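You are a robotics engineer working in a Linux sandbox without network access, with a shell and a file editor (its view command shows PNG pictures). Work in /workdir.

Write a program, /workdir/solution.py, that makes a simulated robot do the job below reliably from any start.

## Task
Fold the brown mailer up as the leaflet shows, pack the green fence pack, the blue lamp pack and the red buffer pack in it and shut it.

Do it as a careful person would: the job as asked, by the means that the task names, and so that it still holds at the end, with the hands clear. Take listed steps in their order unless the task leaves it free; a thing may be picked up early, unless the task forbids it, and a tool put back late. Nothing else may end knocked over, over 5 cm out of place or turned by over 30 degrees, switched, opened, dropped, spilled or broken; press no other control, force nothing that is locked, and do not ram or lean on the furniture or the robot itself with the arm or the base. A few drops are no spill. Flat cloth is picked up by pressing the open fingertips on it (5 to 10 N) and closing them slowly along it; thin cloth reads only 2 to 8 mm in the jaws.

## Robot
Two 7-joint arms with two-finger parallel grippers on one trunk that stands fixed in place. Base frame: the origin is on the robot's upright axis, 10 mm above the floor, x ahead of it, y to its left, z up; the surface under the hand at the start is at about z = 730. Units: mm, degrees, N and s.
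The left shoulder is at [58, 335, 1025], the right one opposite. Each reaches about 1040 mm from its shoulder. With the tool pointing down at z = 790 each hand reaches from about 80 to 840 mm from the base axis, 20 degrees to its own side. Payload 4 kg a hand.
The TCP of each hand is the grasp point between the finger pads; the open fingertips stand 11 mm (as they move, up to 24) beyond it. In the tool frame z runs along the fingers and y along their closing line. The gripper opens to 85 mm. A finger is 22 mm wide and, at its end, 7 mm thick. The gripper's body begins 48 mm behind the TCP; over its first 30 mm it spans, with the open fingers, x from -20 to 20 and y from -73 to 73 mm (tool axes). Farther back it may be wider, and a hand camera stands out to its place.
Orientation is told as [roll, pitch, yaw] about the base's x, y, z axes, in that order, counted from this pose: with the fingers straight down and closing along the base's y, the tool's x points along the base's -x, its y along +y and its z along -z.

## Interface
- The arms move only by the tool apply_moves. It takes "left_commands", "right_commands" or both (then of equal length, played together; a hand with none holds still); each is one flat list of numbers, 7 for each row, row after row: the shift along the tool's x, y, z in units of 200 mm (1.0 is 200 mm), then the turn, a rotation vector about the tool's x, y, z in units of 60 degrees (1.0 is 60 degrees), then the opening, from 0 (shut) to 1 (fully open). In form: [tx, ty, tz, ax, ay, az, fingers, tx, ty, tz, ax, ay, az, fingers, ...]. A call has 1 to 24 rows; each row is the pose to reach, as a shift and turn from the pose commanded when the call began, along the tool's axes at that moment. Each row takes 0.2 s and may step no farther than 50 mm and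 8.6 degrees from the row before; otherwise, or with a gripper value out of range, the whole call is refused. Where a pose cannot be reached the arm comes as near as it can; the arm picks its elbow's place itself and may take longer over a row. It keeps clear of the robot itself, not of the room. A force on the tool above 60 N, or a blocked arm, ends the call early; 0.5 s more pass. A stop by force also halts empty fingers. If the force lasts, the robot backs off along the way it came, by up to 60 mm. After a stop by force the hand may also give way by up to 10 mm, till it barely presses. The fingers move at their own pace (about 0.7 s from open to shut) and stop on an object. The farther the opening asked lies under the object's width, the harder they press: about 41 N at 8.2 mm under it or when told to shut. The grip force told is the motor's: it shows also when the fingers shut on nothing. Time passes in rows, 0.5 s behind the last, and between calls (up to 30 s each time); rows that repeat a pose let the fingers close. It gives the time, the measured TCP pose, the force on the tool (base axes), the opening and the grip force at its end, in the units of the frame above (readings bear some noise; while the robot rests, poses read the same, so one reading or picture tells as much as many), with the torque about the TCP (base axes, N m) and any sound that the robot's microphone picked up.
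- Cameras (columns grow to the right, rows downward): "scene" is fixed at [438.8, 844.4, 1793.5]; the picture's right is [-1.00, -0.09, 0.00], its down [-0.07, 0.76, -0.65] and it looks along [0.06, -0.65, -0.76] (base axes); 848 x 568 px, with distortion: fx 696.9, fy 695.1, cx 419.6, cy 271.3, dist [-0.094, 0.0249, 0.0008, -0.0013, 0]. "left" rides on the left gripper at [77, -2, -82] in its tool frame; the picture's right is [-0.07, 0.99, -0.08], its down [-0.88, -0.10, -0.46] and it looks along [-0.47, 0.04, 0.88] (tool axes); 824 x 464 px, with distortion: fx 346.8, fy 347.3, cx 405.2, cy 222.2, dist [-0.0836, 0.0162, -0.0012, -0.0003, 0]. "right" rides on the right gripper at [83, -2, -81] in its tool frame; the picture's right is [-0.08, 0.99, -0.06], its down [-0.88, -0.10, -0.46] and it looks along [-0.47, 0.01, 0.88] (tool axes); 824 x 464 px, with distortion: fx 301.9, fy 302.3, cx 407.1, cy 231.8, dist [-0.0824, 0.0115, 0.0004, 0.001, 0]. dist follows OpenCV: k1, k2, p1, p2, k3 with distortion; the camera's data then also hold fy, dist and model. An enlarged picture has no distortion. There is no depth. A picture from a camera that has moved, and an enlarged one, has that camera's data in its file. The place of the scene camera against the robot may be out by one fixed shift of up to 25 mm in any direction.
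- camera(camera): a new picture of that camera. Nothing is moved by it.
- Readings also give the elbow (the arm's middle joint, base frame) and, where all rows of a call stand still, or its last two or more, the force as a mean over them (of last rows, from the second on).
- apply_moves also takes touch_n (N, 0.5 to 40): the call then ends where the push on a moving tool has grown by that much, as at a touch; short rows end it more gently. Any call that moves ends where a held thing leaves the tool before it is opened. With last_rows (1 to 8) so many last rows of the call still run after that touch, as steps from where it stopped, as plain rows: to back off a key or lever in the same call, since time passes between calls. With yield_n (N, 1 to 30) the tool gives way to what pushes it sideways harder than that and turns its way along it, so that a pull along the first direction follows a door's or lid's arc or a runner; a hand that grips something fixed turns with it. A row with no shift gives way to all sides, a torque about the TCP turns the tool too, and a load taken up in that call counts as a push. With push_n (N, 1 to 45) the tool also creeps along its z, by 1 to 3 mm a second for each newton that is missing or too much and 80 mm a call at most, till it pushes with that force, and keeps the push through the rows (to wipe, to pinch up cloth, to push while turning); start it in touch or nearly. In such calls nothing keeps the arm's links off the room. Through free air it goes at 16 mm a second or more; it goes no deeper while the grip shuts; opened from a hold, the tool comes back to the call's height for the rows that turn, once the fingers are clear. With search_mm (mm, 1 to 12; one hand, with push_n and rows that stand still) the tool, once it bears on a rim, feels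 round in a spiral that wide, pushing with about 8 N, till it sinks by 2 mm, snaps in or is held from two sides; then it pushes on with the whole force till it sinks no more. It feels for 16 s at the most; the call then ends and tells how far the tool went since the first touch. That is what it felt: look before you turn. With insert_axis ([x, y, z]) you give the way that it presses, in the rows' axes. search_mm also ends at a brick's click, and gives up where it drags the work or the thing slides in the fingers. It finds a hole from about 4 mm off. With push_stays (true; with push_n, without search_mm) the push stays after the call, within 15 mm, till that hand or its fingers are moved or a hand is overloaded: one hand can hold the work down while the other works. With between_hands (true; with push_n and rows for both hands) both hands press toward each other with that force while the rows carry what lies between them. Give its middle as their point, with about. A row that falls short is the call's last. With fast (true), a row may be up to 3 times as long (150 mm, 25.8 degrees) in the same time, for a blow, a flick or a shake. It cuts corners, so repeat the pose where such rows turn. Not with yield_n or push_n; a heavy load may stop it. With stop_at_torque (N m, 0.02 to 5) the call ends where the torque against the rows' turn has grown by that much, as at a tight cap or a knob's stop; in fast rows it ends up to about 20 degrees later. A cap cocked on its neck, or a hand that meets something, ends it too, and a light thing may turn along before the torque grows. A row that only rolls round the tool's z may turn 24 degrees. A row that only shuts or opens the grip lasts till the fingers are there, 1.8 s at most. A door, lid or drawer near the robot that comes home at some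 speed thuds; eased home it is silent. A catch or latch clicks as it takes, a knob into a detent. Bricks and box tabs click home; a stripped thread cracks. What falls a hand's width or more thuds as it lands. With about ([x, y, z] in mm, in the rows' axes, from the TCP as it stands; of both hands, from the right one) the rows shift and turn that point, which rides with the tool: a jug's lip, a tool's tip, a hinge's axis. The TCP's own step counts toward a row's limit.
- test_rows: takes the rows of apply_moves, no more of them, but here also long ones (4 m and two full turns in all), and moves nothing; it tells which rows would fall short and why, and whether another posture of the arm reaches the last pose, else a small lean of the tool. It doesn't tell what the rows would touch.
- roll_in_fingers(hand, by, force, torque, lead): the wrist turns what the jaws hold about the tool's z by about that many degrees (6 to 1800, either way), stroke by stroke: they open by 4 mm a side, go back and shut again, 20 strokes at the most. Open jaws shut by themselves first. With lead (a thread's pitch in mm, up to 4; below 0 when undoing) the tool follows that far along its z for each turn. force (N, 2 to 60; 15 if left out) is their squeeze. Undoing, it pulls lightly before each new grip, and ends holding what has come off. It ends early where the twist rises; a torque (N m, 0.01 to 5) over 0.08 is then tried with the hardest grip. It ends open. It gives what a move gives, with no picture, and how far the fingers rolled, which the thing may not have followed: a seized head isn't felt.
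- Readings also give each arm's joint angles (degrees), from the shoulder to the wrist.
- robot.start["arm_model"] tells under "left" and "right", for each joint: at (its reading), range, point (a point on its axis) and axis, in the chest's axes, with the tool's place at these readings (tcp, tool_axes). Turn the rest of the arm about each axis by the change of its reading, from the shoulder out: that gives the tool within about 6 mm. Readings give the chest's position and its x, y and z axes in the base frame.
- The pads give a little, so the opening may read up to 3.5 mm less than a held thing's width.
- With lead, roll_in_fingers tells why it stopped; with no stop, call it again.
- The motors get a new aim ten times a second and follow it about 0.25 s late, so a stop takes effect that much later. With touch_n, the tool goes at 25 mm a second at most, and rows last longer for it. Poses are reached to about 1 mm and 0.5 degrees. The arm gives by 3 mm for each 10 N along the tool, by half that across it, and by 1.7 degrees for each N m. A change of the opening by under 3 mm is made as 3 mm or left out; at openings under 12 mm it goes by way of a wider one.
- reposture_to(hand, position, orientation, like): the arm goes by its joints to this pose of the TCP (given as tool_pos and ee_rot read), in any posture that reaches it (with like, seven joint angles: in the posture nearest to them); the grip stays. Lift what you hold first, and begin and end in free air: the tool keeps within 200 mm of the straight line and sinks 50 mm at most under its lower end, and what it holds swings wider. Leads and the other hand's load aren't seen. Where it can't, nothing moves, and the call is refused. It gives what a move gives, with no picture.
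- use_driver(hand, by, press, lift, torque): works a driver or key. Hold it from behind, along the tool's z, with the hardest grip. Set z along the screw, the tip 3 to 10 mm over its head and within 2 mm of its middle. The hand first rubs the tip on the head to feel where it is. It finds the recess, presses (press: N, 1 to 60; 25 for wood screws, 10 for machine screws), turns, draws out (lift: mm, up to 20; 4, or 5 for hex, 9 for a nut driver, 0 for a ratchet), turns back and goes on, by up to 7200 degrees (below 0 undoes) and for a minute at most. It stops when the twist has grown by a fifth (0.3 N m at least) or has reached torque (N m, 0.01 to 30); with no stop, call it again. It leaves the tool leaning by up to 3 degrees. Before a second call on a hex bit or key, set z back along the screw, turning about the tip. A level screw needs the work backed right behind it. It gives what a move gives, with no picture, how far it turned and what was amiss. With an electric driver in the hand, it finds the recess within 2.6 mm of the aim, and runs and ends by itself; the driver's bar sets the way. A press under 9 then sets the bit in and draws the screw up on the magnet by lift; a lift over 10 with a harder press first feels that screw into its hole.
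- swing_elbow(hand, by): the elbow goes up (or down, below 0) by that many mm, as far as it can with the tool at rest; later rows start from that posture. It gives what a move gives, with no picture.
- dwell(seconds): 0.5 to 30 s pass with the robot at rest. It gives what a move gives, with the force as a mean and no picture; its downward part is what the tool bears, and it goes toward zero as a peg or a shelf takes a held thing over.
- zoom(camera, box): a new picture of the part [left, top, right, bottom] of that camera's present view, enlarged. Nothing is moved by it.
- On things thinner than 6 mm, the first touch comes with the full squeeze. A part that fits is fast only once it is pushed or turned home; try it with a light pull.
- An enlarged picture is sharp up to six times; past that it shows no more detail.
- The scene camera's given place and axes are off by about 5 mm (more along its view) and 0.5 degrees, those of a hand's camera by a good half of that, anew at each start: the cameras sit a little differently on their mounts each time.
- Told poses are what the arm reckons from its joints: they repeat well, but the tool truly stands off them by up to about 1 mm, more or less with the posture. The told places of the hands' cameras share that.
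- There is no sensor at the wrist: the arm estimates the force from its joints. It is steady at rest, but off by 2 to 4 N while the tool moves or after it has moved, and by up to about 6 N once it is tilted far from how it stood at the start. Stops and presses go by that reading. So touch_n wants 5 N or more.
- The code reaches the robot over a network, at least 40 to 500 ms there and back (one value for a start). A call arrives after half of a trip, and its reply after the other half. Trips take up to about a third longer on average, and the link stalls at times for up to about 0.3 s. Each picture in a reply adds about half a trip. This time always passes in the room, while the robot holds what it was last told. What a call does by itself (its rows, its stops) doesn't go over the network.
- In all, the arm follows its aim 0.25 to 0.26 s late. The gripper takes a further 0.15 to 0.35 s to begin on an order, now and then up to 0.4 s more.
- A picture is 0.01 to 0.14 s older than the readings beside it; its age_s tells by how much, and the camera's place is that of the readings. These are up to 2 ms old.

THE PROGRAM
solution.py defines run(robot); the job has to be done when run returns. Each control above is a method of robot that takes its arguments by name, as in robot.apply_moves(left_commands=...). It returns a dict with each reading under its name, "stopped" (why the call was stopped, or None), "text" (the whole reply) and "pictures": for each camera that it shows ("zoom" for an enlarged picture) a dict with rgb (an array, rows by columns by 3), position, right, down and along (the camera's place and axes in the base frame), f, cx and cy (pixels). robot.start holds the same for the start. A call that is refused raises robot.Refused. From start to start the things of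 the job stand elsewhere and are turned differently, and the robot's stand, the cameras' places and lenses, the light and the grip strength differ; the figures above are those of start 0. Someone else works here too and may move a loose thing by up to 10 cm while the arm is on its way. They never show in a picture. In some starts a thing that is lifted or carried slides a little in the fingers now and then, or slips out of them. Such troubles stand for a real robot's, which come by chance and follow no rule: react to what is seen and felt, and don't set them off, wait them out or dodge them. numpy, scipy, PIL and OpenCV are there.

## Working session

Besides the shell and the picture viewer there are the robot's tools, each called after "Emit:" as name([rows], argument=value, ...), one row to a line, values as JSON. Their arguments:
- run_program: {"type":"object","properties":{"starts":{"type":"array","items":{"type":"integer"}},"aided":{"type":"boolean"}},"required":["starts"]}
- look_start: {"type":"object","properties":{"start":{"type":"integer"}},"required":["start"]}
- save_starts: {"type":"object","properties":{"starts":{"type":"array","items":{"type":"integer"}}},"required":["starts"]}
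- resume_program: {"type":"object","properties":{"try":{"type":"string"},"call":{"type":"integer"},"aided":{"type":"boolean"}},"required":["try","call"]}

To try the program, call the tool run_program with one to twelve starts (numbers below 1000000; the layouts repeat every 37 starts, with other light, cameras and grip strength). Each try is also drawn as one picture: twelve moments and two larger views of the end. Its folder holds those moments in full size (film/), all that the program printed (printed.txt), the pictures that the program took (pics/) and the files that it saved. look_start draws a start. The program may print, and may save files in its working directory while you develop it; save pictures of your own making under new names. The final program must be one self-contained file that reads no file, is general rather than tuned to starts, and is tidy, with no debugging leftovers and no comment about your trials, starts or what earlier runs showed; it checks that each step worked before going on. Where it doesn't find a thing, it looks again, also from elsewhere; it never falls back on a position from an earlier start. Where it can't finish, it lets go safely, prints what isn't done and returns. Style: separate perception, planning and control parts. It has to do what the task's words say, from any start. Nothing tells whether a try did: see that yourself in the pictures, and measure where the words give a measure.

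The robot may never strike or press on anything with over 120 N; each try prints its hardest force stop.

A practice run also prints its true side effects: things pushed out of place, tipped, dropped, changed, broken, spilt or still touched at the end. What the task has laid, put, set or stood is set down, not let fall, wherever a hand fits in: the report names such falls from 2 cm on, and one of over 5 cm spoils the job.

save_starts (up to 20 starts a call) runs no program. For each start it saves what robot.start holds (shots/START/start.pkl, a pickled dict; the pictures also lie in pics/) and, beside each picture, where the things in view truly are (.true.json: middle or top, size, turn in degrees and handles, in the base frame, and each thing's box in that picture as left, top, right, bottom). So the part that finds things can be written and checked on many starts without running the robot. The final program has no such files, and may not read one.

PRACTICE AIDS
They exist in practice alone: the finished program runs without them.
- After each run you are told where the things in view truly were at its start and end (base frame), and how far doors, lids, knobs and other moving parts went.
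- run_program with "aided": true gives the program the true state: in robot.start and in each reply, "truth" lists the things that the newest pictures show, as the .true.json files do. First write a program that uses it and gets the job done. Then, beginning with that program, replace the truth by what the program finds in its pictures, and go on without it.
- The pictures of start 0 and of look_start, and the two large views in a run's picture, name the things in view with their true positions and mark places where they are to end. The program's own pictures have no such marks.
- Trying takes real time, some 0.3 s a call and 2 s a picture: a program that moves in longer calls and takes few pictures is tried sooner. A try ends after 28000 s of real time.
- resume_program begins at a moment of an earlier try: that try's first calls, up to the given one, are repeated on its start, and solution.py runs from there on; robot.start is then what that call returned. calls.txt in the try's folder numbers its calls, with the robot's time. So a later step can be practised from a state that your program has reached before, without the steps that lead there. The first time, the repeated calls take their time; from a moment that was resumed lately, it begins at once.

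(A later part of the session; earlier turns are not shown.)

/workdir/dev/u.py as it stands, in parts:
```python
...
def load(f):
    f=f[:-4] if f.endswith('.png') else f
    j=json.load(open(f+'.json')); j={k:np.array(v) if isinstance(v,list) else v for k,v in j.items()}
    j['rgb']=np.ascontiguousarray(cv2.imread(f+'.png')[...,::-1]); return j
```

```bash
cd /workdir; for r in 025_start12 028_start19 029_start19 030_start19 039_start19 041_start19 042_start19 043_start19; do echo "#### $r"; awk '/^def run\(robot\)/{c++} c==1' runs/$r/solution.py | grep -v '^_run=run'; done
```

```text
#### 025_start12
def run(robot):
    A=Arms(robot); sc,B,L,W,H=survey(A)
    P=B.pose; R=ori(-U); u=50; ve=-W/2-H; RL=rot(U,-12)@ori(V); h='right'
    A.move({'right':[P([200,ve,150],R,0),P([u,ve-10,100],R,0)],'left':[P([-150,0,150],ori(U),85),P([-100,0,100],RL,85)]})
    A.move({'left':[P([0,40,40],RL,85)]}); A.cam('right')
    hold(A,B,'left',[0,40,5],RL,85,38)
    off=R.T@(V*7); G=lambda f: give(A,B,h,f); E=np.array([u,ve,0.]); F=17
    A.move({h:[P(E-V*9+Z*8,R,0,off)]}); f0=A.force(h)@B.R
    def at(): return B.l(A.meas(h)[0]+A.meas(h)[1]@(off+[0,0,tiplen(0)]))
    dn=G(-3*Z)
    A.move({h:[P(E+V*k+dn,R,0,off) for k in (-7,-4,-2,0)]+[P(E+dn+G(V*F),R,0,off)]},step=3); rep(A,B,'push')
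    C=at(); r=-C[1]-W/2+1
    arc=lambda a,r: np.array([u,1-W/2-r*cd(a),r*sd(a)])
    A.move({h:[P(arc(a,r)+G(rot(U,-a)@[0,F,7*min(1,a/19)]),R,0,off) for a in (0,2,5,9,14,20,27,34,41,48,55,62,69,76,83,90)]}); dwell(A,10); rep(A,B,'arc')
    A.move({h:[P(arc(a,r+d),R,0,off) for a,d in ((83,0),(76,2),(72,6),(72,30))]},step=8); print(ang(A,'front wall'))
#### 028_start19
def run(robot):
    A=Arms(robot); B=Frame([513,-12,741.5],-102.5); L,W,H=211,134,67
    sc=A.cam('scene')
    P=B.pose; R=ori(-U); RL=rot(U,-15)@ori(V); h='right'; RP=ori(-U)
    a=83
    pw=lambda a,r,g,u=0,z=0,ro=0: P(rot(V,-ro)@[u,1.5-W/2-r*cd(a),1.5+r*sd(a)]+Z*z,rot(V,-ro)@rot(U,90-a)@RP,g)
    A.move({'left':[pw(a,H-38,0,z=30)]})
    B=Frame([470,-10,741.5],-95); P=B.pose
    A.move({'left':[pw(a,H-38,0,z=30),pw(a,H-38,0,z=50,ro=12)]},step=15,turn=3); rep(A,B,'moved')
    RS=stick(-U,50); r=H+W+11; ut=L/2-13.5-22
    A.move({h:[P([ut+100,W/2+r,120],RS,0),P([ut+70,W/2+r,11],RS,0),P([ut,W/2+r,11],RS,0)]}); rep(A,B,'stick'); look(A,B,sc,[0,100,30],330); A.cam('scene')
    A.move({'left':[pw(83,H-38,0)]},turn=3,step=12); rep(A,B,'down')
    A.move({'left':[pw(83,H-38,40),pw(83,H+20,40),P([0,-10,H+20],RP,0)]}); rep(A,B,'free'); look(A,B,sc,[80,W/2+r,30],130); A.cam('scene')
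    RH=rot(U,15)@ori(V); A.move({'left':[P([0,-30,H+10],RH,85)]})
    hold(A,B,'left',[0,-20,6],RH,85,30)
    arc=lambda a: P([ut,W/2+r*cd(a)+10*sd(a),max(11,r*sd(a)-25*cd(a))],RS,0)
    for a0,a1 in ((10,30),(30,55),(55,80)):
        A.move({h:[arc(a) for a in range(a0,a1+1,5)]}); look(A,B,sc,[0,60,100],330); dwell(A,.5); rep(A,B,a1)
#### 029_start19
def run(robot):
    A=Arms(robot); B=Frame([470,-5,741.5],-92.1); L,W,H=211,134,67
    sc=A.cam('scene'); P=B.pose; h='right'
    c=A.cmd['left']; A.cmd['left']=(c[0]+B.R@give(A,B,'left',-30*Z),c[1],c[2])
    RS=stick(-U,50); r=H+W+11; ut=L/2-13.5-22
    arc=lambda a,du=0: P([ut+du,W/2+r*cd(a)+10*sd(a),max(11,r*sd(a)-25*cd(a))],RS,0)
    A.move({h:[arc(a) for a in range(70,15,-10)]+[arc(20,100)]}); rep(A,B,'rel')
    unhold(A,B,'left')
    RH=rot(V,-30)@ori(V)
    A.move({'left':[P([-10,-30,100],ori(V),85),P([-150,-25,100],RH,0)]})
    hold(A,B,'left',[-165,-25,6],RH,0,25)
    def bw(a,r,u,t,b=0): return P([u,W/2-1.5+r*cd(a)+12*sd(a),1.5+r*sd(a)-12*cd(a)],rot(U,-b)@rot(V,t)@ori(V),0)
    A.move({h:[bw(15,r,ut+100,55),bw(15,r,ut,55)]}); rep(A,B,'under')
    A.move({h:[bw(a,r-a*.2,ut-a*.1,55) for a in range(20,101,10)]}); look(A,B,sc,[0,30,100],330); dwell(A,.5); rep(A,B,100)
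    A.move({h:[bw(103,180,50,45,15),bw(106,130,40,30,15),bw(110,60,20,15,12)]}); look(A,B,sc,[0,30,100],330); dwell(A,.5); rep(A,B,110)
    A.move({h:[bw(a,60,20,15,5) for a in (120,130,141)]}); look(A,B,sc,[0,30,100],330); dwell(A,10); rep(A,B,141)
    A.move({h:[bw(a,60,20,15,max(5,122-a)) for a in (130,120,110,100,90,80,72)]}); rep(A,B,'back')
    A.move({h:[bw(70,160,200,15,40)]}); look(A,B,sc,[0,30,100],330); dwell(A,.5); rep(A,B,'away')
#### 030_start19
def run(robot):
    A=Arms(robot); B=Frame([467,-5,741.5],-92.8); L,W,H=211,134,67
    sc=A.cam('scene'); P=B.pose; h='right'
    c=A.cmd['left']; A.cmd['left']=(c[0]+B.R@give(A,B,'left',-17*Z),c[1],c[2])
    r=H+W+11; ut=L/2-13.5-22
    def bw(a,r,u,t,b=0): return P([u,W/2-1.5+r*cd(a)+12*sd(a),1.5+r*sd(a)-12*cd(a)],rot(U,-b)@rot(V,t)@ori(V),0)
    A.move({h:[bw(130,60,20,15,5),bw(120,60,20,15,5),bw(110,60,20,15,12),bw(106,130,40,30,15),bw(103,180,50,45,15),bw(90,195,60,55),bw(74,200,65,55),bw(72,200,200,55),P([230,100,130],ori(V),0),P([230,100,130],ori(-U),0),P([230,100,130],ori(-V),0)]})
    look(A,B,sc,[0,30,60],250); dwell(A,.5); rep(A,B,'away')
    def ear(k,s,th,ph,r=47,z=9):
        w=np.array([0,s*cd(th),sd(th)]); n=np.array([0,-s*sd(th),cd(th)]); e=k*U*cd(ph)+n*sd(ph); m=k*U*sd(ph)-n*cd(ph)
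        b=np.interp(ph,[30,90],[30,8]) if s>0 else 0
        return P(np.array([k*(L/2-5),s*(W/2-1.5),1.5])+w*z+e*r+m*11.5,ori(-m,-(w+.27*m+np.tan(np.radians(b))*e)),0)
    for k,h,o in ((1,'right','left'),(-1,'left','right')):
        if k<0:
            RH=rot(V,30)@ori(V); A.move({o:[P([150,-25,120],RH,0)]}); hold(A,B,o,[165,-25,3],RH,0,20)
            unhold(A,B,h); A.move({h:[P([-230,0,130],ori(U),0),P([-230,100,130],ori(-V),0)]})
        for s,th in ((1,79),(-1,83)):
            if s<0: A.move({h:[P([k*170,-30,120],ori(-k*U),0),P([k*170,-90,120],ori(V),0)]})
            A.move({h:[ear(k,s,th,-15,z=40)]+[ear(k,s,th,p) for p in range(-15,151,15)]}); look(A,B,sc,[k*80,0,40],160); A.cam(h); dwell(A,9); rep(A,B,'ear',[h])
            A.move({h:[ear(k,s,th,p) for p in range(135,59,-15)]+[P([k*170,0,100],ori(-k*U),0)]}); rep(A,B,'rel',[h])
    look(A,B,sc,[0,30,60],250)
#### 039_start19
def run(robot):
    A=Arms(robot); B=Frame([466,-4,741.5],-92.6); D=L,W,H=211,134,67
    sc=A.cam('scene'); P=B.pose; h='left'; o='right'; k=-1
    c=A.cmd[o]; A.cmd[o]=(c[0]+B.R@give(A,B,o,-20*Z),c[1],c[2])
    RP=rot(U,33)@ori(V); ue=L/2-4
    A.move({h:[P([-ue,4.4,10.8],RP,20)]*4}); A.move({h:[P([-ue,-25,70],RP,20),P([-180,-40,160],RP,20)]})
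    RP=rot(U,15)@ori(-V); home(A,h,*P([-180,-40,160],RP,20))
    p0=np.array([-ue,1.5,24.]); A.move({h:[P(p0+[0,-20,70],RP,20)]}); A.cam('left'); A.move({h:[P(p0,RP,20)]}); A.cam('left'); look(A,B,sc,[-100,0,40],110); A.cam('scene')
    A.move({h:[P(p0,RP,0)]}); print(A.last['left_width']); rep(A,B,'pinch',[h])
    for d in (8,14,20,26,30):
        A.move({h:[P(p0-Z*d,RP,0)]},step=3); rep(A,B,d,[h])
    A.move({h:[(*A.meas(h),0)]},step=3); rep(A,B,'relax',[h]); t=B.tip(A,h); A.cam('scene')
    def hp(g=0,z=0,ro=0):
        Q=rot(V,-ro); c=np.array([-L/2,0,0]); return P(c+Q@(t-c)+Z*(z+ro*1.5),Q@RP,g)
    unhold(A,B,o); A.move({o:[P([260,-25,120],rot(V,50)@ori(V),0)]})
    elbow(A,o); rep(A,B,'el'); side(A,B,D,sc,1,'right',hp)
    R=rot(U,8)@ori(V); h='right'; k=1; v=-25
    for g in (14,30):
        A.move({h:[P([k*(L/2-g/2+1),v,20],R,g)]*3}); rep(A,B,g,[h])
#### 041_start19
def run(robot):
    A=Arms(robot); B=Frame([469,-4,741.5],-90.9); D=L,W,H=211,134,67
    sc=A.cam('scene'); P=B.pose; h='left'; o='right'; k=-1
    RP=rot(U,22)@ori(-V); t=np.array([L/2-3.5,-25,35])
    home(A,o,*P([180,-60,170],RP,0))
    def hp(g=0,z=0,ro=0):
        Q=rot(V,ro); c=np.array([L/2,0,0]); return P(c+Q@(t-c)+Z*(z+ro*1.5),Q@RP,g)
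    A.move({o:[P(t+[0,-25,70],RP,30),hp(30)]}); A.move({o:[hp()]}); print(A.last['right_width'])
    p,R=A.meas(h); A.move({h:[(p,R,20)]*4+[(p-R[:,2]*90,R,20),P([-260,-10,120],rot(V,-50)@ori(-V),0)]})
    side(A,B,D,sc,k,h,hp)
    A.move({h:[P([-200,-60,200],ori(-V),0)]}); look(A,B,sc,[0,0,60],200); A.cam('scene'); dwell(A,.5); rep(A,B,'end')
#### 042_start19
def run(robot):
    A=Arms(robot); B=Frame([467,-3,741.5],-91); D=L,W,H=211,134,67
    sc=A.cam('scene'); P=B.pose; h='left'; o='right'; k=-1
    c=A.cmd[o]; A.move({o:[(c[0]+B.R@give(A,B,o,-15*Z),c[1],0)]})
    tuck(A,B,D,sc,k,h,74); wing(A,B,D,sc,k,h,72)
    look(A,B,sc,[0,50,130],200); A.cam('scene')
#### 043_start19
def run(robot):
    A=Arms(robot); B=Frame([467,-5,741.5],-91); D=L,W,H=211,134,67
    sc=A.cam('scene'); P=B.pose; h='right'; o='left'
    RP=rot(U,22)@ori(-V); t=np.array([-L/2+3.5,-25,35])
    A.move({o:[P([-240,20,180],stick(U,80),30)]}); home(A,o,*P([-220,-50,170],RP,30))
    A.move({o:[P(t+[0,-28,70],RP,30),P(t,RP,30)]}); A.move({o:[P(t,RP,0)]}); A.move({o:[P(t+give(A,B,o,-15*Z),RP,0)]}); print(A.last['left_width'])
    p,R=A.meas(h); A.move({h:[(p,R,30)]*4+[(p-R[:,2]*80,R,30),P([240,-30,170],RP,30)]}); home(A,h,*P([240,60,170],stick(-U,80),30))
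    wing(A,B,D,sc,1,h,72)
    p,R=A.meas(o); RH=rot(V,-50)@ori(-V); off=ori(-V).T@(U*15); e=np.array([-L/2+2,10,H+3])
    A.move({o:[(p,R,30)]*4+[(p-R[:,2]*70,R,30),P(e+[-40,-40,40],RH,30,off),P(e+[-8,0,15],RH,30,off)]})
    A.move({o:[P(e,RH,30,off),P(e+give(A,B,o,-25*Z),RH,30,off)]},step=4); rep(A,B,'hold',[o]); print(A.last['left_width'])
    A.move({h:[P([220,50,300],stick(-U,60),45),P([150,50,300],ori(-U),45)]})
    shut(A,B,D,sc,h,0,-U)
    unhold(A,B,o); A.move({o:[P([-250,0,200],ori(-V),30)]}); dwell(A,20); look(A,B,sc,[0,0,60],200); A.cam('scene'); dwell(A,.5); rep(A,B,'end')
```

View /workdir/start0/pics/000_scene.png

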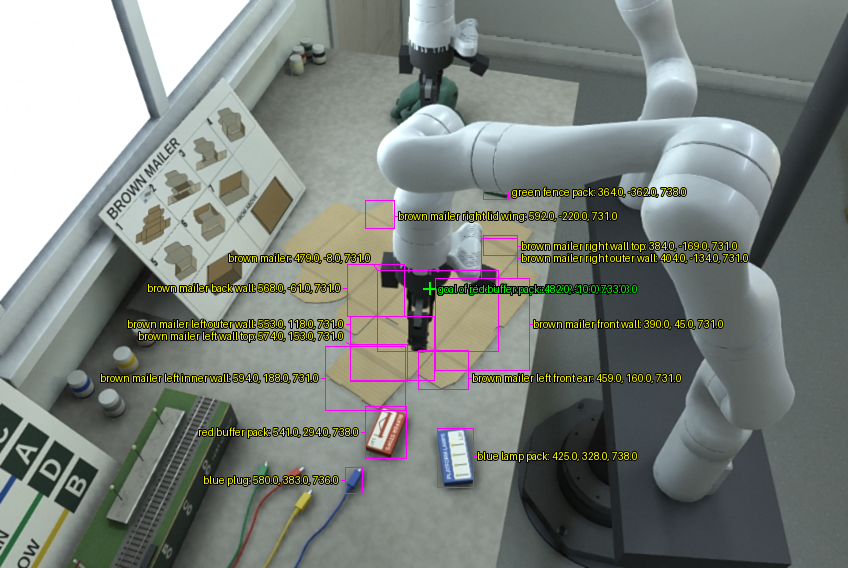

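```bash
cd /workdir; cat tmp/lay.py; cat tmp/o2.py; python3 - <<'E'
import json
t=json.load(open('shots/3/pics/000_scene.true.json'))
t=t if isinstance(t,list) else t.get('things',t)
for x in t: 
    if 'mailer ' not in x['name'] or 'lid' in x['name']: print(x)
E
ls runs/033_start19 runs/033_start19/pics
```

```text
import sys; sys.path.insert(0,'dev')
from lib0 import *; from u import *; import pickle
ims=[]
for s in range(20):
    T={}
    for c in ('scene','left','right'):
        j=json.load(open(f'shots/{s}/pics/000_{c}.true.json')); 
        for t in [v for v in j.values() if isinstance(v,list)][0]: T[t['name']]=t
    m=T.get('brown mailer'); z=m['centre'][2] if m else 738
    pic=load(f'shots/{s}/pics/000_scene.png'); S=.3
    y,x=np.meshgrid(np.arange(600,-600,-1/S),np.arange(1100,0,-1/S)); uv=project(pic,np.stack([x,y,0*x+z],-1)).astype(np.float32)
    I=cv2.remap(pic['rgb'],uv[...,0],uv[...,1],cv2.INTER_AREA)
    for yy in (335,-335): cv2.circle(I,(int((600-yy)*S),int((1100-58)*S)),4,(255,0,0),-1)
    cv2.putText(I,f"{s} {m and m['centre'][:2]} {m and m['yaw']}",(3,14),0,.5,(255,255,0),1); ims.append(I)
cv2.imwrite('tmp/a.png',np.vstack([np.hstack(ims[i:i+5]) for i in range(0,20,5)])[...,::-1])
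import sys; sys.path.insert(0,'dev')
from lib0 import *; from u import *; import pickle
outs=[]
for d in sorted(glob.glob('runs/033*')):
    T,o,yaw,L,W,H=pickle.load(open(d+'/T.pkl','rb')); B=Frame(o,yaw); print(d,L,W,H)
    for n,t in sorted(T.items()):
        if 'pivot' in t and 'left' not in n: print('  ',n[13:],'c',B.l(t['centre']),'p',B.l(t['pivot']),t.get('size'))
    S=2.6; u,v=np.meshgrid(np.arange(-20,290,1/S),np.arange(345,-160,-1/S)); Pw=B.w(np.stack([u,v,0*u+3],-1)); out=np.zeros(u.shape+(3,),np.uint8)
    fs=sorted(glob.glob(d+'/pics/*zoom.png')); fs=[sorted(glob.glob(d+'/pics/*scene.png'))[-1]]+fs[:4]
    for f in fs:
        pic=load(f); uv=project(pic,Pw).astype(np.float32); I=cv2.remap(pic['rgb'],uv[...,0],uv[...,1],cv2.INTER_CUBIC); h,w=pic['rgb'].shape[:2]; m=(uv>2).all(-1)&(uv<[w-3,h-3]).all(-1); out[m]=I[m]
    for k in range(0,400,50):
        for j in range(-150,400,50): cv2.circle(out,(int((k+20)*S),int((345-j)*S)),2,(255,0,0),-1)
    outs.append(out)
cv2.imwrite('tmp/a.png',np.hstack(outs)[...,::-1])
{'name': 'brown mailer', 'centre': [484.0, 88.0, 746.0], 'size': [215.0, 121.0, 3.0], 'yaw': -114.0, 'tilt': 0, 'foot_top_z': [744.0, 747.0], 'box': [326, 215, 435, 338]}
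{'name': 'green fence pack', 'centre': [464.0, 444.0, 753.0], 'size': [119.0, 56.0, 17.0], 'yaw': -73.0, 'tilt': 0, 'foot_top_z': [744.0, 761.0], 'box': [334, 91, 382, 145]}
{'name': 'blue lamp pack', 'centre': [439.0, -224.0, 752.0], 'size': [89.0, 45.0, 15.0], 'yaw': -99.0, 'tilt': 0, 'foot_top_z': [744.0, 759.0], 'box': [350, 425, 387, 490]}
{'name': 'red buffer pack', 'centre': [326.0, 451.0, 753.0], 'size': [83.0, 47.0, 17.0], 'yaw': -67.0, 'tilt': 0, 'foot_top_z': [744.0, 761.0], 'box': [281, 101, 309, 139]}
{'name': 'blue plug', 'centre': [520.0, 599.0, 751.0], 'size': [13.0, 13.0, 48.0], 'yaw': 77.0, 'tilt': 90, 'foot_top_z': [744.0, 757.0], 'box': [369, 58, 391, 68]}
{'name': 'red plug', 'centre': [618.0, 596.0, 751.0], 'size': [13.0, 13.0, 48.0], 'yaw': -165.0, 'tilt': 90, 'foot_top_z': [744.0, 757.0], 'box': [419, 52, 431, 68]}
{'name': 'yellow plug', 'centre': [526.0, 642.0, 751.0], 'size': [13.0, 13.0, 48.0], 'yaw': 101.0, 'tilt': 90, 'foot_top_z': [744.0, 757.0], 'box': [372, 43, 389, 55]}
runs/033_start19:
T.pkl
calls.txt
film
film.png
log.txt
pics
printed.txt
solution.py

runs/033_start19/pics:
000_left.json
000_left.png
000_right.json
000_right.png
000_scene.json
000_scene.png
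002_scene.json
002_scene.png
003_zoom.json
003_zoom.png
004_zoom.json
004_zoom.png
005_zoom.json
005_zoom.png
006_zoom.json
006_zoom.png
007_zoom.json
007_zoom.png
008_zoom.json
008_zoom.png
009_zoom.json
009_zoom.png
010_zoom.json
010_zoom.png
```

```bash
cd /workdir; python3 tmp/lay.py
```

```text
(no output)
```

View /workdir/tmp/a.png

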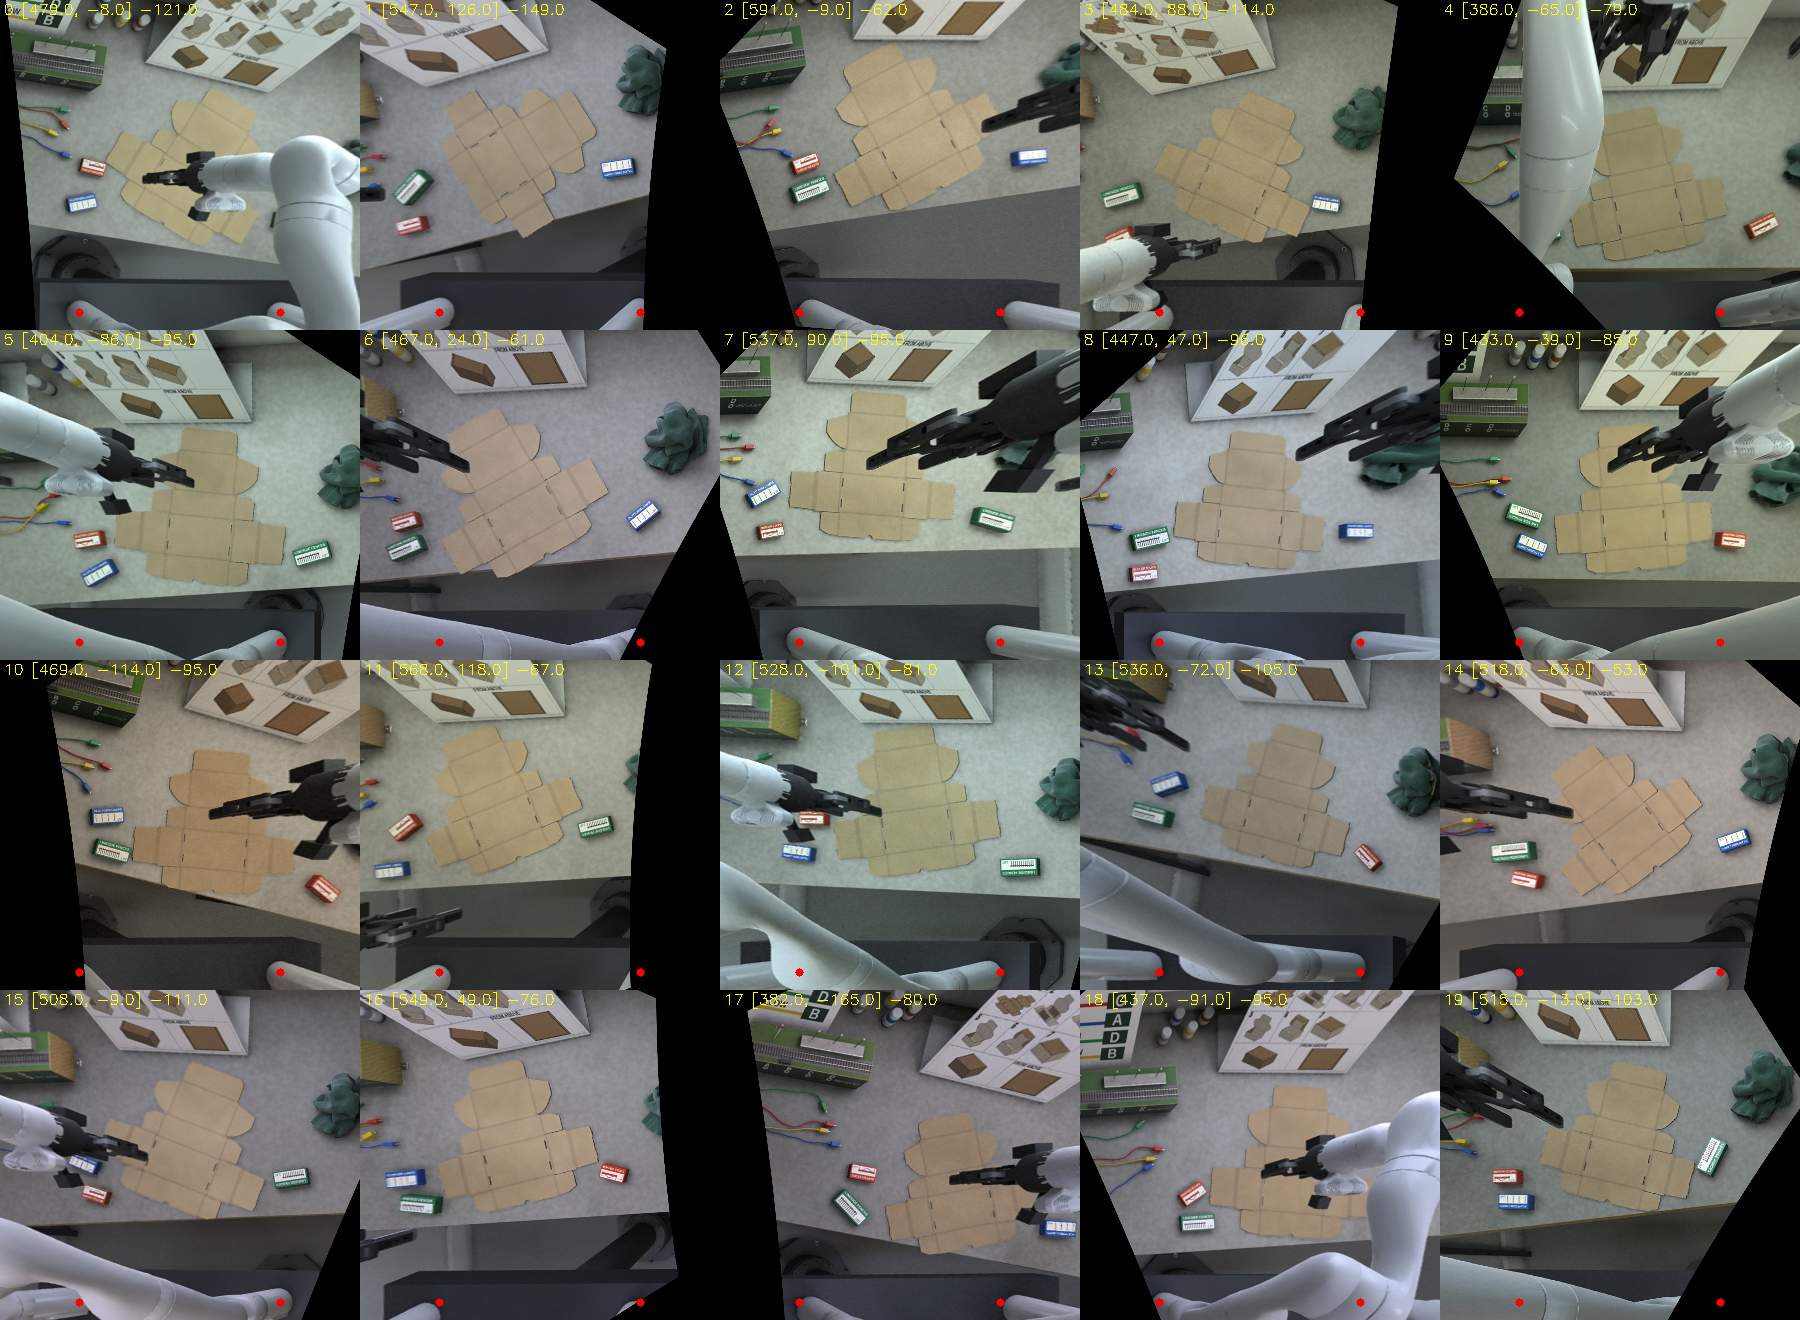

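```bash
cd /workdir; for r in 026_start19 027_start19; do echo "#### $r"; awk '/^def run\(robot\)/{c++} c==1' runs/$r/solution.py | grep -v '^_run=run'; done; for r in 026 028 029 041 042 044; do echo "## $r"; cut -c1-170 runs/${r}_start19/printed.txt | head -32; done; tail -2 runs/044_start19/calls.txt | cut -c1-200
```

```text
#### 026_start19
def run(robot):
    A=Arms(robot); B=Frame([513,-12,741.5],-102.5); L,W,H=211,134,67
    sc=A.cam('scene')
    P=B.pose; R=ori(-U); RL=rot(U,-15)@ori(V); h='right'; RP=ori(-U)
    A.move({'left':[P([-10,50,30],RL,85),P([-30,40,120],RL,85)],h:[P([50,-100,100],R,0),P([200,-100,130],R,0)]}); rep(A,B)
    a=83
    pw=lambda a,r,g,u=0,z=0: P([u,1.5-W/2-r*cd(a),z+1.5+r*sd(a)],rot(U,90-a)@RP,g)
    A.move({'left':[pw(a,H+30,40),pw(a,H-38,40),pw(a,H-38,0)]}); A.cam('scene');dwell(A,.5); rep(A,B,'pinch')
    for k in (70,55,40): 
        A.move({'left':[pw(k,H-38,0,z=3)]}); rep(A,B,'tilt')
    look(A,B,sc,[0,100,30],330)
    B=Frame([470,-10,741.5],-95); P=B.pose
    A.move({'left':[pw(40,H-38,0,z=3)]},step=15,turn=3); rep(A,B,'moved')
    RS=stick(-U,50); r=H+W+11; ut=L/2-13.5-22
    A.move({h:[P([ut+100,W/2+r,120],RS,0),P([ut+70,W/2+r,11],RS,0),P([ut,W/2+r,11],RS,0)]}); rep(A,B,'stick'); look(A,B,sc,[80,W/2+r,30],130); A.cam('scene')
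    A.move({'left':[pw(83,H-38,0)]},turn=5); rep(A,B,'down')
    A.move({'left':[pw(83,H-38,40),pw(83,H+20,40),P([0,-10,H+20],RP,0)]}); rep(A,B,'free'); look(A,B,sc,[80,W/2+r,30],130); A.cam('scene')
    RH=rot(U,15)@ori(V); A.move({'left':[P([0,-30,H+10],RH,85)]})
    hold(A,B,'left',[0,-20,6],RH,85,30)
    arc=lambda a: P([ut,W/2+r*cd(a)+10*sd(a),max(11,r*sd(a)-25*cd(a))],RS,0)
    for a0,a1 in ((10,30),(30,55),(55,80)):
        A.move({h:[arc(a) for a in range(a0,a1+1,5)]}); look(A,B,sc,[0,60,100],330); dwell(A,.5); rep(A,B,a1)
#### 027_start19
def run(robot):
    A=Arms(robot); B=Frame([513,-12,741.5],-102.5); L,W,H=211,134,67
    sc=A.cam('scene')
    P=B.pose; R=ori(-U); RL=rot(U,-15)@ori(V); h='right'; RP=ori(-U)
    c=A.cmd['left']; A.cmd['left']=(c[0]+B.R@give(A,B,'left',-30*Z),c[1],c[2]); unhold(A,B,'left')
    A.move({'left':[P([-10,50,30],RL,85),P([-30,40,120],RL,85)],h:[P([50,-100,100],R,0),P([200,-100,130],R,0)]}); rep(A,B)
    a=83
    pw=lambda a,r,g,u=0,z=0: P([u,1.5-W/2-r*cd(a),z+1.5+r*sd(a)],rot(U,90-a)@RP,g)
    A.move({'left':[pw(a,H+30,40),pw(a,H-38,40),pw(a,H-38,0)]}); A.cam('scene');dwell(A,.5); rep(A,B,'pinch')
    for k in (70,55,40): 
        A.move({'left':[pw(k,H-38,0,z=3)]}); rep(A,B,'tilt')
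    look(A,B,sc,[0,100,30],330)
    B=Frame([470,-10,741.5],-95); P=B.pose
    A.move({'left':[pw(40,H-38,0,z=3)]},step=15,turn=3); rep(A,B,'moved')
    RS=stick(-U,50); r=H+W+11; ut=L/2-13.5-22
    A.move({h:[P([ut+100,W/2+r,120],RS,0),P([ut+70,W/2+r,11],RS,0),P([ut,W/2+r,11],RS,0)]}); rep(A,B,'stick'); look(A,B,sc,[80,W/2+r,30],130); A.cam('scene')
    A.move({'left':[pw(83,H-38,0)]},turn=5); rep(A,B,'down')
    A.move({'left':[pw(83,H-38,40),pw(83,H+20,40),P([0,-10,H+20],RP,0)]}); rep(A,B,'free'); look(A,B,sc,[80,W/2+r,30],130); A.cam('scene')
    RH=rot(U,15)@ori(V); A.move({'left':[P([0,-30,H+10],RH,85)]})
    hold(A,B,'left',[0,-20,6],RH,85,30)
    arc=lambda a: P([ut,W/2+r*cd(a)+10*sd(a),max(11,r*sd(a)-25*cd(a))],RS,0)
    for a0,a1 in ((10,30),(30,55),(55,80)):
        A.move({h:[arc(a) for a in range(a0,a1+1,5)]}); look(A,B,sc,[0,60,100],330); dwell(A,.5); rep(A,B,a1)
## 026
  stop 2 stopped in row 5 (left hand): the held thing left the tool; the commanded pose is now the measured one
SHORT
## 028
3 moved: L[ -5.6 -68.9 79.1] f[ 2 -2 -1] R[183.4 -81.8 129.6] f[0 2 0] box[ 1 1 46]0/13 F=78 rfe=-1 lfe=-1 lo=2 B=1 lt=3
4 stick: L[-10.9 -75.2 75.7] f[-7 -7 0] R[ 77.4 285. 13.2] f[ 7 10 2] box[-11 -6 42]5/12 F=81 rw=3 rfe=-1 lfe=-1 lid=2 lo=2 B=1 lt=3
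7 down: L[ -1. -68.8 30. ] f[-2 0 -2] R[ 71.4 279.3 11.3] f[1 3 1] box[-3 2 4]2/2 F=85 rw=6 lid=3 rfe=-1 lfe=-1 B=4 lt=1
8 free: L[ 0.6 -9.7 86.7] f[-1 0 -2] R[ 71.9 279.4 11.2] f[-1 1 2] box[-4 1 4]2/2 rw=6 F=83 lid=2 B=3 rfe=-1 lfe=-1 lbe=1
13 hold: L[ -1. -20.3 4.8] f[ 0 3 27] box[-5 0 2]3/0 F=83 rw=6 B=5 lid=3 rfe=-1 lfe=-1
16 30: L[ -1.3 -20.4 4.7] f[ 0 1 27] R[ 73.2 256.2 85. ] f[ 3 2 -1] box[-5 0 2]3/0 F=83 rw=6 B=22 lid=11 rfe=-1 lfe=-1
19 55: L[ -1.4 -20.3 4.7] f[-1 1 27] R[ 72.9 197.3 159.5] f[3 3 0] box[-5 0 2]3/0 F=83 rw=6 B=49 lid=11 rfe=-1 lfe=-1 lbe=1
22 80: L[ -1.5 -20.3 4.7] f[-1 1 27] R[ 71.1 114.2 204.6] f[1 3 2] box[-5 0 2]3/0 F=83 rw=6 B=76 lid=10 rfe=-1 lfe=-1 lbe=1
## 029
2 rel: L[ 2.2 -19.9 4.6] f[-1 1 27] R[168.8 269.1 49.5] f[-1 2 1] box[0 0 2]0/0 F=83 rw=6 B=30 rfe=-1 lfe=-1 lbe=1
6 hold: L[-163.6 -26. 3.1] f[ 0 1 15] box[0 0 2]0/0 li=1 lfe=-1 rw=6 lbe=1 F=83 B=30 lw=1
7 under: L[-163.6 -26.1 3.1] f[ 1 2 15] R[ 70.1 273.5 44.9] f[0 3 2] box[0 0 2]0/0 li=1 lfe=-1 rw=6 lbe=1 F=83 B=30 lw=1
10 100: L[-163.7 -26.3 3.1] f[ 0 1 15] R[ 60.6 44.1 192.6] f[1 3 0] box[0 0 4]0/1 lt=1 lo=1 li=1 lfe=-1 rw=6 lid=8 lw=1 F=83
13 110: L[-163.6 -26.3 3.1] f[ 0 2 15] R[19.8 56.6 63.8] f[-1 3 4] box[0 0 2]0/0 lt=1 li=1 B=109 lid=2 lfe=-1 rw=6 lw=1 F=83
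16 141: L[-163.5 -27. 3.2] f[ 0 1 15] R[20.4 26.5 49.2] f[-1 3 3] box[ 0 -3 2]-1/0 li=1 B=135 lfe=-1 lid=2 lbe=-2 lw=1 F=83 rw=6 rbe=-2 rfe=-1
  ! 17 right hand OOR: row 10 (row 10: joint 6 at its end (1 is at the shoulder); short by 8.0 mm and 5.0 degrees)
SHORT
## 041
  home right [150.2, -369.9, 1433.8] [-19  14 -61 127  47  38 103]
9.4
6 lift: L[-259.7 -9. 118.2] f[-3 0 1] box[ 1 -1 30]-0/9 rt=89 ri=91 ro=90 rbe=90 F=91 rw=61 B=87 lid=-2
9 down: L[-223.8 -9.8 21.7] f[-3 -1 0] box[-2 -1 4]-0/1 rt=89 li=6 ri=91 ro=90 lt=7 rbe=90 lo=13 F=91 rw=61 lfe=87 B=87
11 up: L[-114.5 -9.8 120.2] f[-2 1 1] box[-2 -2 2]-0/0 rt=89 li=4 ri=91 ro=90 lt=5 rbe=90 lo=88 F=91 lfe=90 rw=61 B~88
14 90: L[-86. -9.8 71.4] f[-2 0 3] box[-1 -1 2]-0/0 lt=77 li=11 rt=89 ri=91 ro=90 lo=90 lfe=90 rbe=90 lbe=90 F=91 B~88
17 135: L[-93.9 -9.7 36.5] f[2 0 0] box[-2 -1 2]-0/0 lt=99 li=32 lo=90 rt=89 lfe=90 ri=91 ro=90 lbe=90 rbe=90 F=91 rw=61 B~88
9.1
19 squeeze: L[-102.8 -9.4 19.7] f[-5 -1 5] box[ 0 -1 2]-0/0 li=107 lo=90 lt=74 lfe=90 rt=89 ri=91 ro=90 lbe=90 rbe=90 F=91 rw=61 B~88
  ! 20 heard: click, click
20 off: L[-101.6 0.5 80.8] f[ 0 -1 -2] box[-1 -2 2]-0/0 rt=89 lt=80 ri=91 ro=90 li=99 lo=90 rbe=90 lbe=90 lfe=90 F=91 B~89 [click, click]
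21 press: L[-100.6 0.2 69.3] f[ 2 1 32] box[-1 -2 2]-0/0 lt=95 rt=89 ri=91 ro=90 li=85 lo=90 lbe=90 lfe=90 rbe=90 F=91 B~89
26 end: L[-200.1 -59. 198.1] f[0 0 0] R[101.5 -25.1 34.2] f[1 0 4] box[-1 -2 2]-0/0 rt=89 ri=91 ro=90 rbe=90 F=91 rw=61 B=89 lid=-2 lt=95 li=85
## 042
3.1 [-44.2, 86.3, -73.2, 94.9, -20.7, 44.2, 114.5]
10 tuck: L[-69. 42.6 190.5] f[-4 0 7] box[0 1 2]0/0 rt=89 ri=91 ro=90 tuck flap=107 F=91 rw=61 lt=95 B=89 lbe=90 li=85
13 rel: L[-179.5 46.4 214.4] f[-4 3 3] box[1 1 2]0/0 rt=89 ri=91 ro=90 F=91 rw=61 B=89 lt=95 tuck flap=62 li=85 lfe=90
18 45: L[-130.2 79.7 137.6] f[-6 3 2] box[ 1 -1 2]1/1 rt=89 ro=90 lw=25 rw=61 F=91 lt=95 lbe=90 lo=90 li=85 B=91 lid=5 lfe=90
21 90: L[-100.2 61.7 137.7] f[-10 2 2] box[1 0 4]0/1 lw=77 rt=90 ro=90 lt=95 rw=61 lbe=90 F=91 lo=90 li=85 lid=4 B=91 lfe=90
24 135: L[-66.4 58. 137.8] f[-6 1 3] box[2 1 4]0/1 lw=131 rt=90 ro=90 lt=95 lbe=90 F=91 rw=61 li=85 lo=90 tuck flap=62 B=91
28 held: L[-52.9 62.7 137.7] f[-4 -2 4] box[2 1 2]0/1 lw=155 rt=90 ro=90 lid=-2 lt=94 F=91 tuck flap=62 lbe=90 rw=61 li=85 lo=90 B=90
29 rel: L[-163.7 56.8 138. ] f[-5 2 3] box[2 0 2]0/0 rt=90 ro=90 lw=92 F=91 rw=61 lt=94 lbe=90 lo=90 B=90 li=85 lfe=90 lid=-2
## 044
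3 at: R[ -0. 60.7 231.6] f[0 2 1] box[ 1 -1 2]0/0 tuck flap=62 lw=92 B=90 rw=92 F=90
6 (2, 85, 0, 10): L[-113.6 10.1 55.2] f[-3 1 19] R[ -0.2 51.6 203. ] f[-1 2 3] box[ 1 -1 2]0/0 tuck flap=86 lw=92 rw=92 B=90 F=90
9 (15, 95, 0, 8): L[-113.5 10.1 55.2] f[-3 1 19] R[ -0.1 24.4 184.8] f[1 3 5] box[ 1 -1 2]0/0 tuck flap=97 lw=92 lid=12 rw=92 B=91 F=90
  stop 10 stopped in row 5 (right hand): the held thing left the tool
14 (30, 102, 5, 2): L[-114. 10.2 55.1] f[-4 2 23] R[ 0.1 -3.5 162.4] f[3 1 4] box[ 1 -2 2]0/0 tuck flap=104 lw=92 lid=25 rw=92 B=91 F=90
  stop 15 stopped in row 5 (right hand): the held thing left the tool
19 (45, 112, 12, 0): L[-114.3 10.1 54.7] f[-2 1 21] R[ -1.4 -20.1 135.1] f[1 3 5] box[ 2 -2 2]0/0 tuck flap=113 lw=92 lid=41 rw=92 F=90 B=91
22 (60, 114, 15, 0): L[-114.4 10.1 54.7] f[-2 1 21] R[ -1.7 -28.9 106.6] f[ 1 -1 4] box[ 2 -2 2]0/0 tuck flap=114 lw=92 lid=57 F=90 rw=92 B=91
25 (68, 113, 15, 0): L[-114.4 10.1 54.7] f[-2 1 21] R[ -1.6 -28.7 91.1] f[1 0 5] box[ 2 -2 2]0/0 tuck flap=112 lid=65 lw=92 F=90 rw=92 B=90
28 (73, 0): L[-114.4 10.1 54.7] f[-2 1 21] R[ -1.8 -30.8 93.6] f[1 0 5] box[ 2 -2 2]0/0 lid=69 tuck flap=109 lw=92 F=90 rw=92 B=90
31 (80, -12): L[-114.5 10.1 54.7] f[-2 1 21] R[ -1.6 -29.9 98.4] f[ 4 -3 15] box[ 2 -2 2]0/0 lid=71 lw=92 tuck flap=102 F=90 rw=92 B=89
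  stop 32 stopped in row 1 (right hand): the held thing left the tool
36 (86, -18): L[-114.5 10. 54. ] f[-3 3 19] R[ -0.1 -31.6 85.2] f[ 0 1 -1] box[ 3 -2 2]0/0 lid=87 lw=92 tuck flap=93 F=90 B=90 rw=92
39 (90, -18): L[-114.5 9.9 54. ] f[-3 3 19] R[ -0.4 -31. 82. ] f[1 1 3] box[ 3 -2 2]0/0 lid=88 lw=92 tuck flap=92 F=90 B=90 rw=92
42 (90, -18, 12): L[-114.5 9.8 54. ] f[-3 3 19] R[ -0.2 -31.7 76.7] f[-2 3 6] box[ 3 -2 2]0/0 lid=91 lw=92 tuck flap=88 F=90 B=91 rw=92
46 off: L[-114.5 9.7 53.9] f[-3 2 19] R[199.9 -0.7 199.7] f[2 3 0] box[ 3 -2 2]0/0 lw=92 lid=91 B=91 tuck flap=88 F=90 rw=92
52 end: L[-248.7 0. 199.6] f[0 1 0] R[199.5 -0. 199.5] f[1 2 0] box[ 7 -3 2]0/0 rw=92 lw=92 lid=91 F~89
363 1128.1 s camera
364 1129.4 s dwell
```

```bash
cd /workdir; ls runs/030_start19/pics runs/039_start19/pics runs/042_start19/pics | grep -E 'left.png|right.png|:' | tr '\n' ' '; python3 - <<'E'
from PIL import Image
import glob
fs=[sorted(glob.glob('runs/039_start19/pics/*left.png'))[-2],sorted(glob.glob('runs/042_start19/pics/*left.png'))[-1],'shots/10/pics/000_left.png','shots/13/pics/000_right.png']
W=Image.new('RGB',(1648,928))
for k,f in enumerate(fs): W.paste(Image.open(f).convert('RGB'),(k%2*824,k//2*464)); print(Image.open(f).size)
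W.save('tmp/a.png')
E
```

```text
runs/030_start19/pics: 159_right.png 167_right.png 179_left.png 186_left.png runs/039_start19/pics: 227_left.png 229_left.png runs/042_start19/pics: 312_left.png 323_left.png (824, 464)
(824, 464)
(824, 464)
(824, 464)
```

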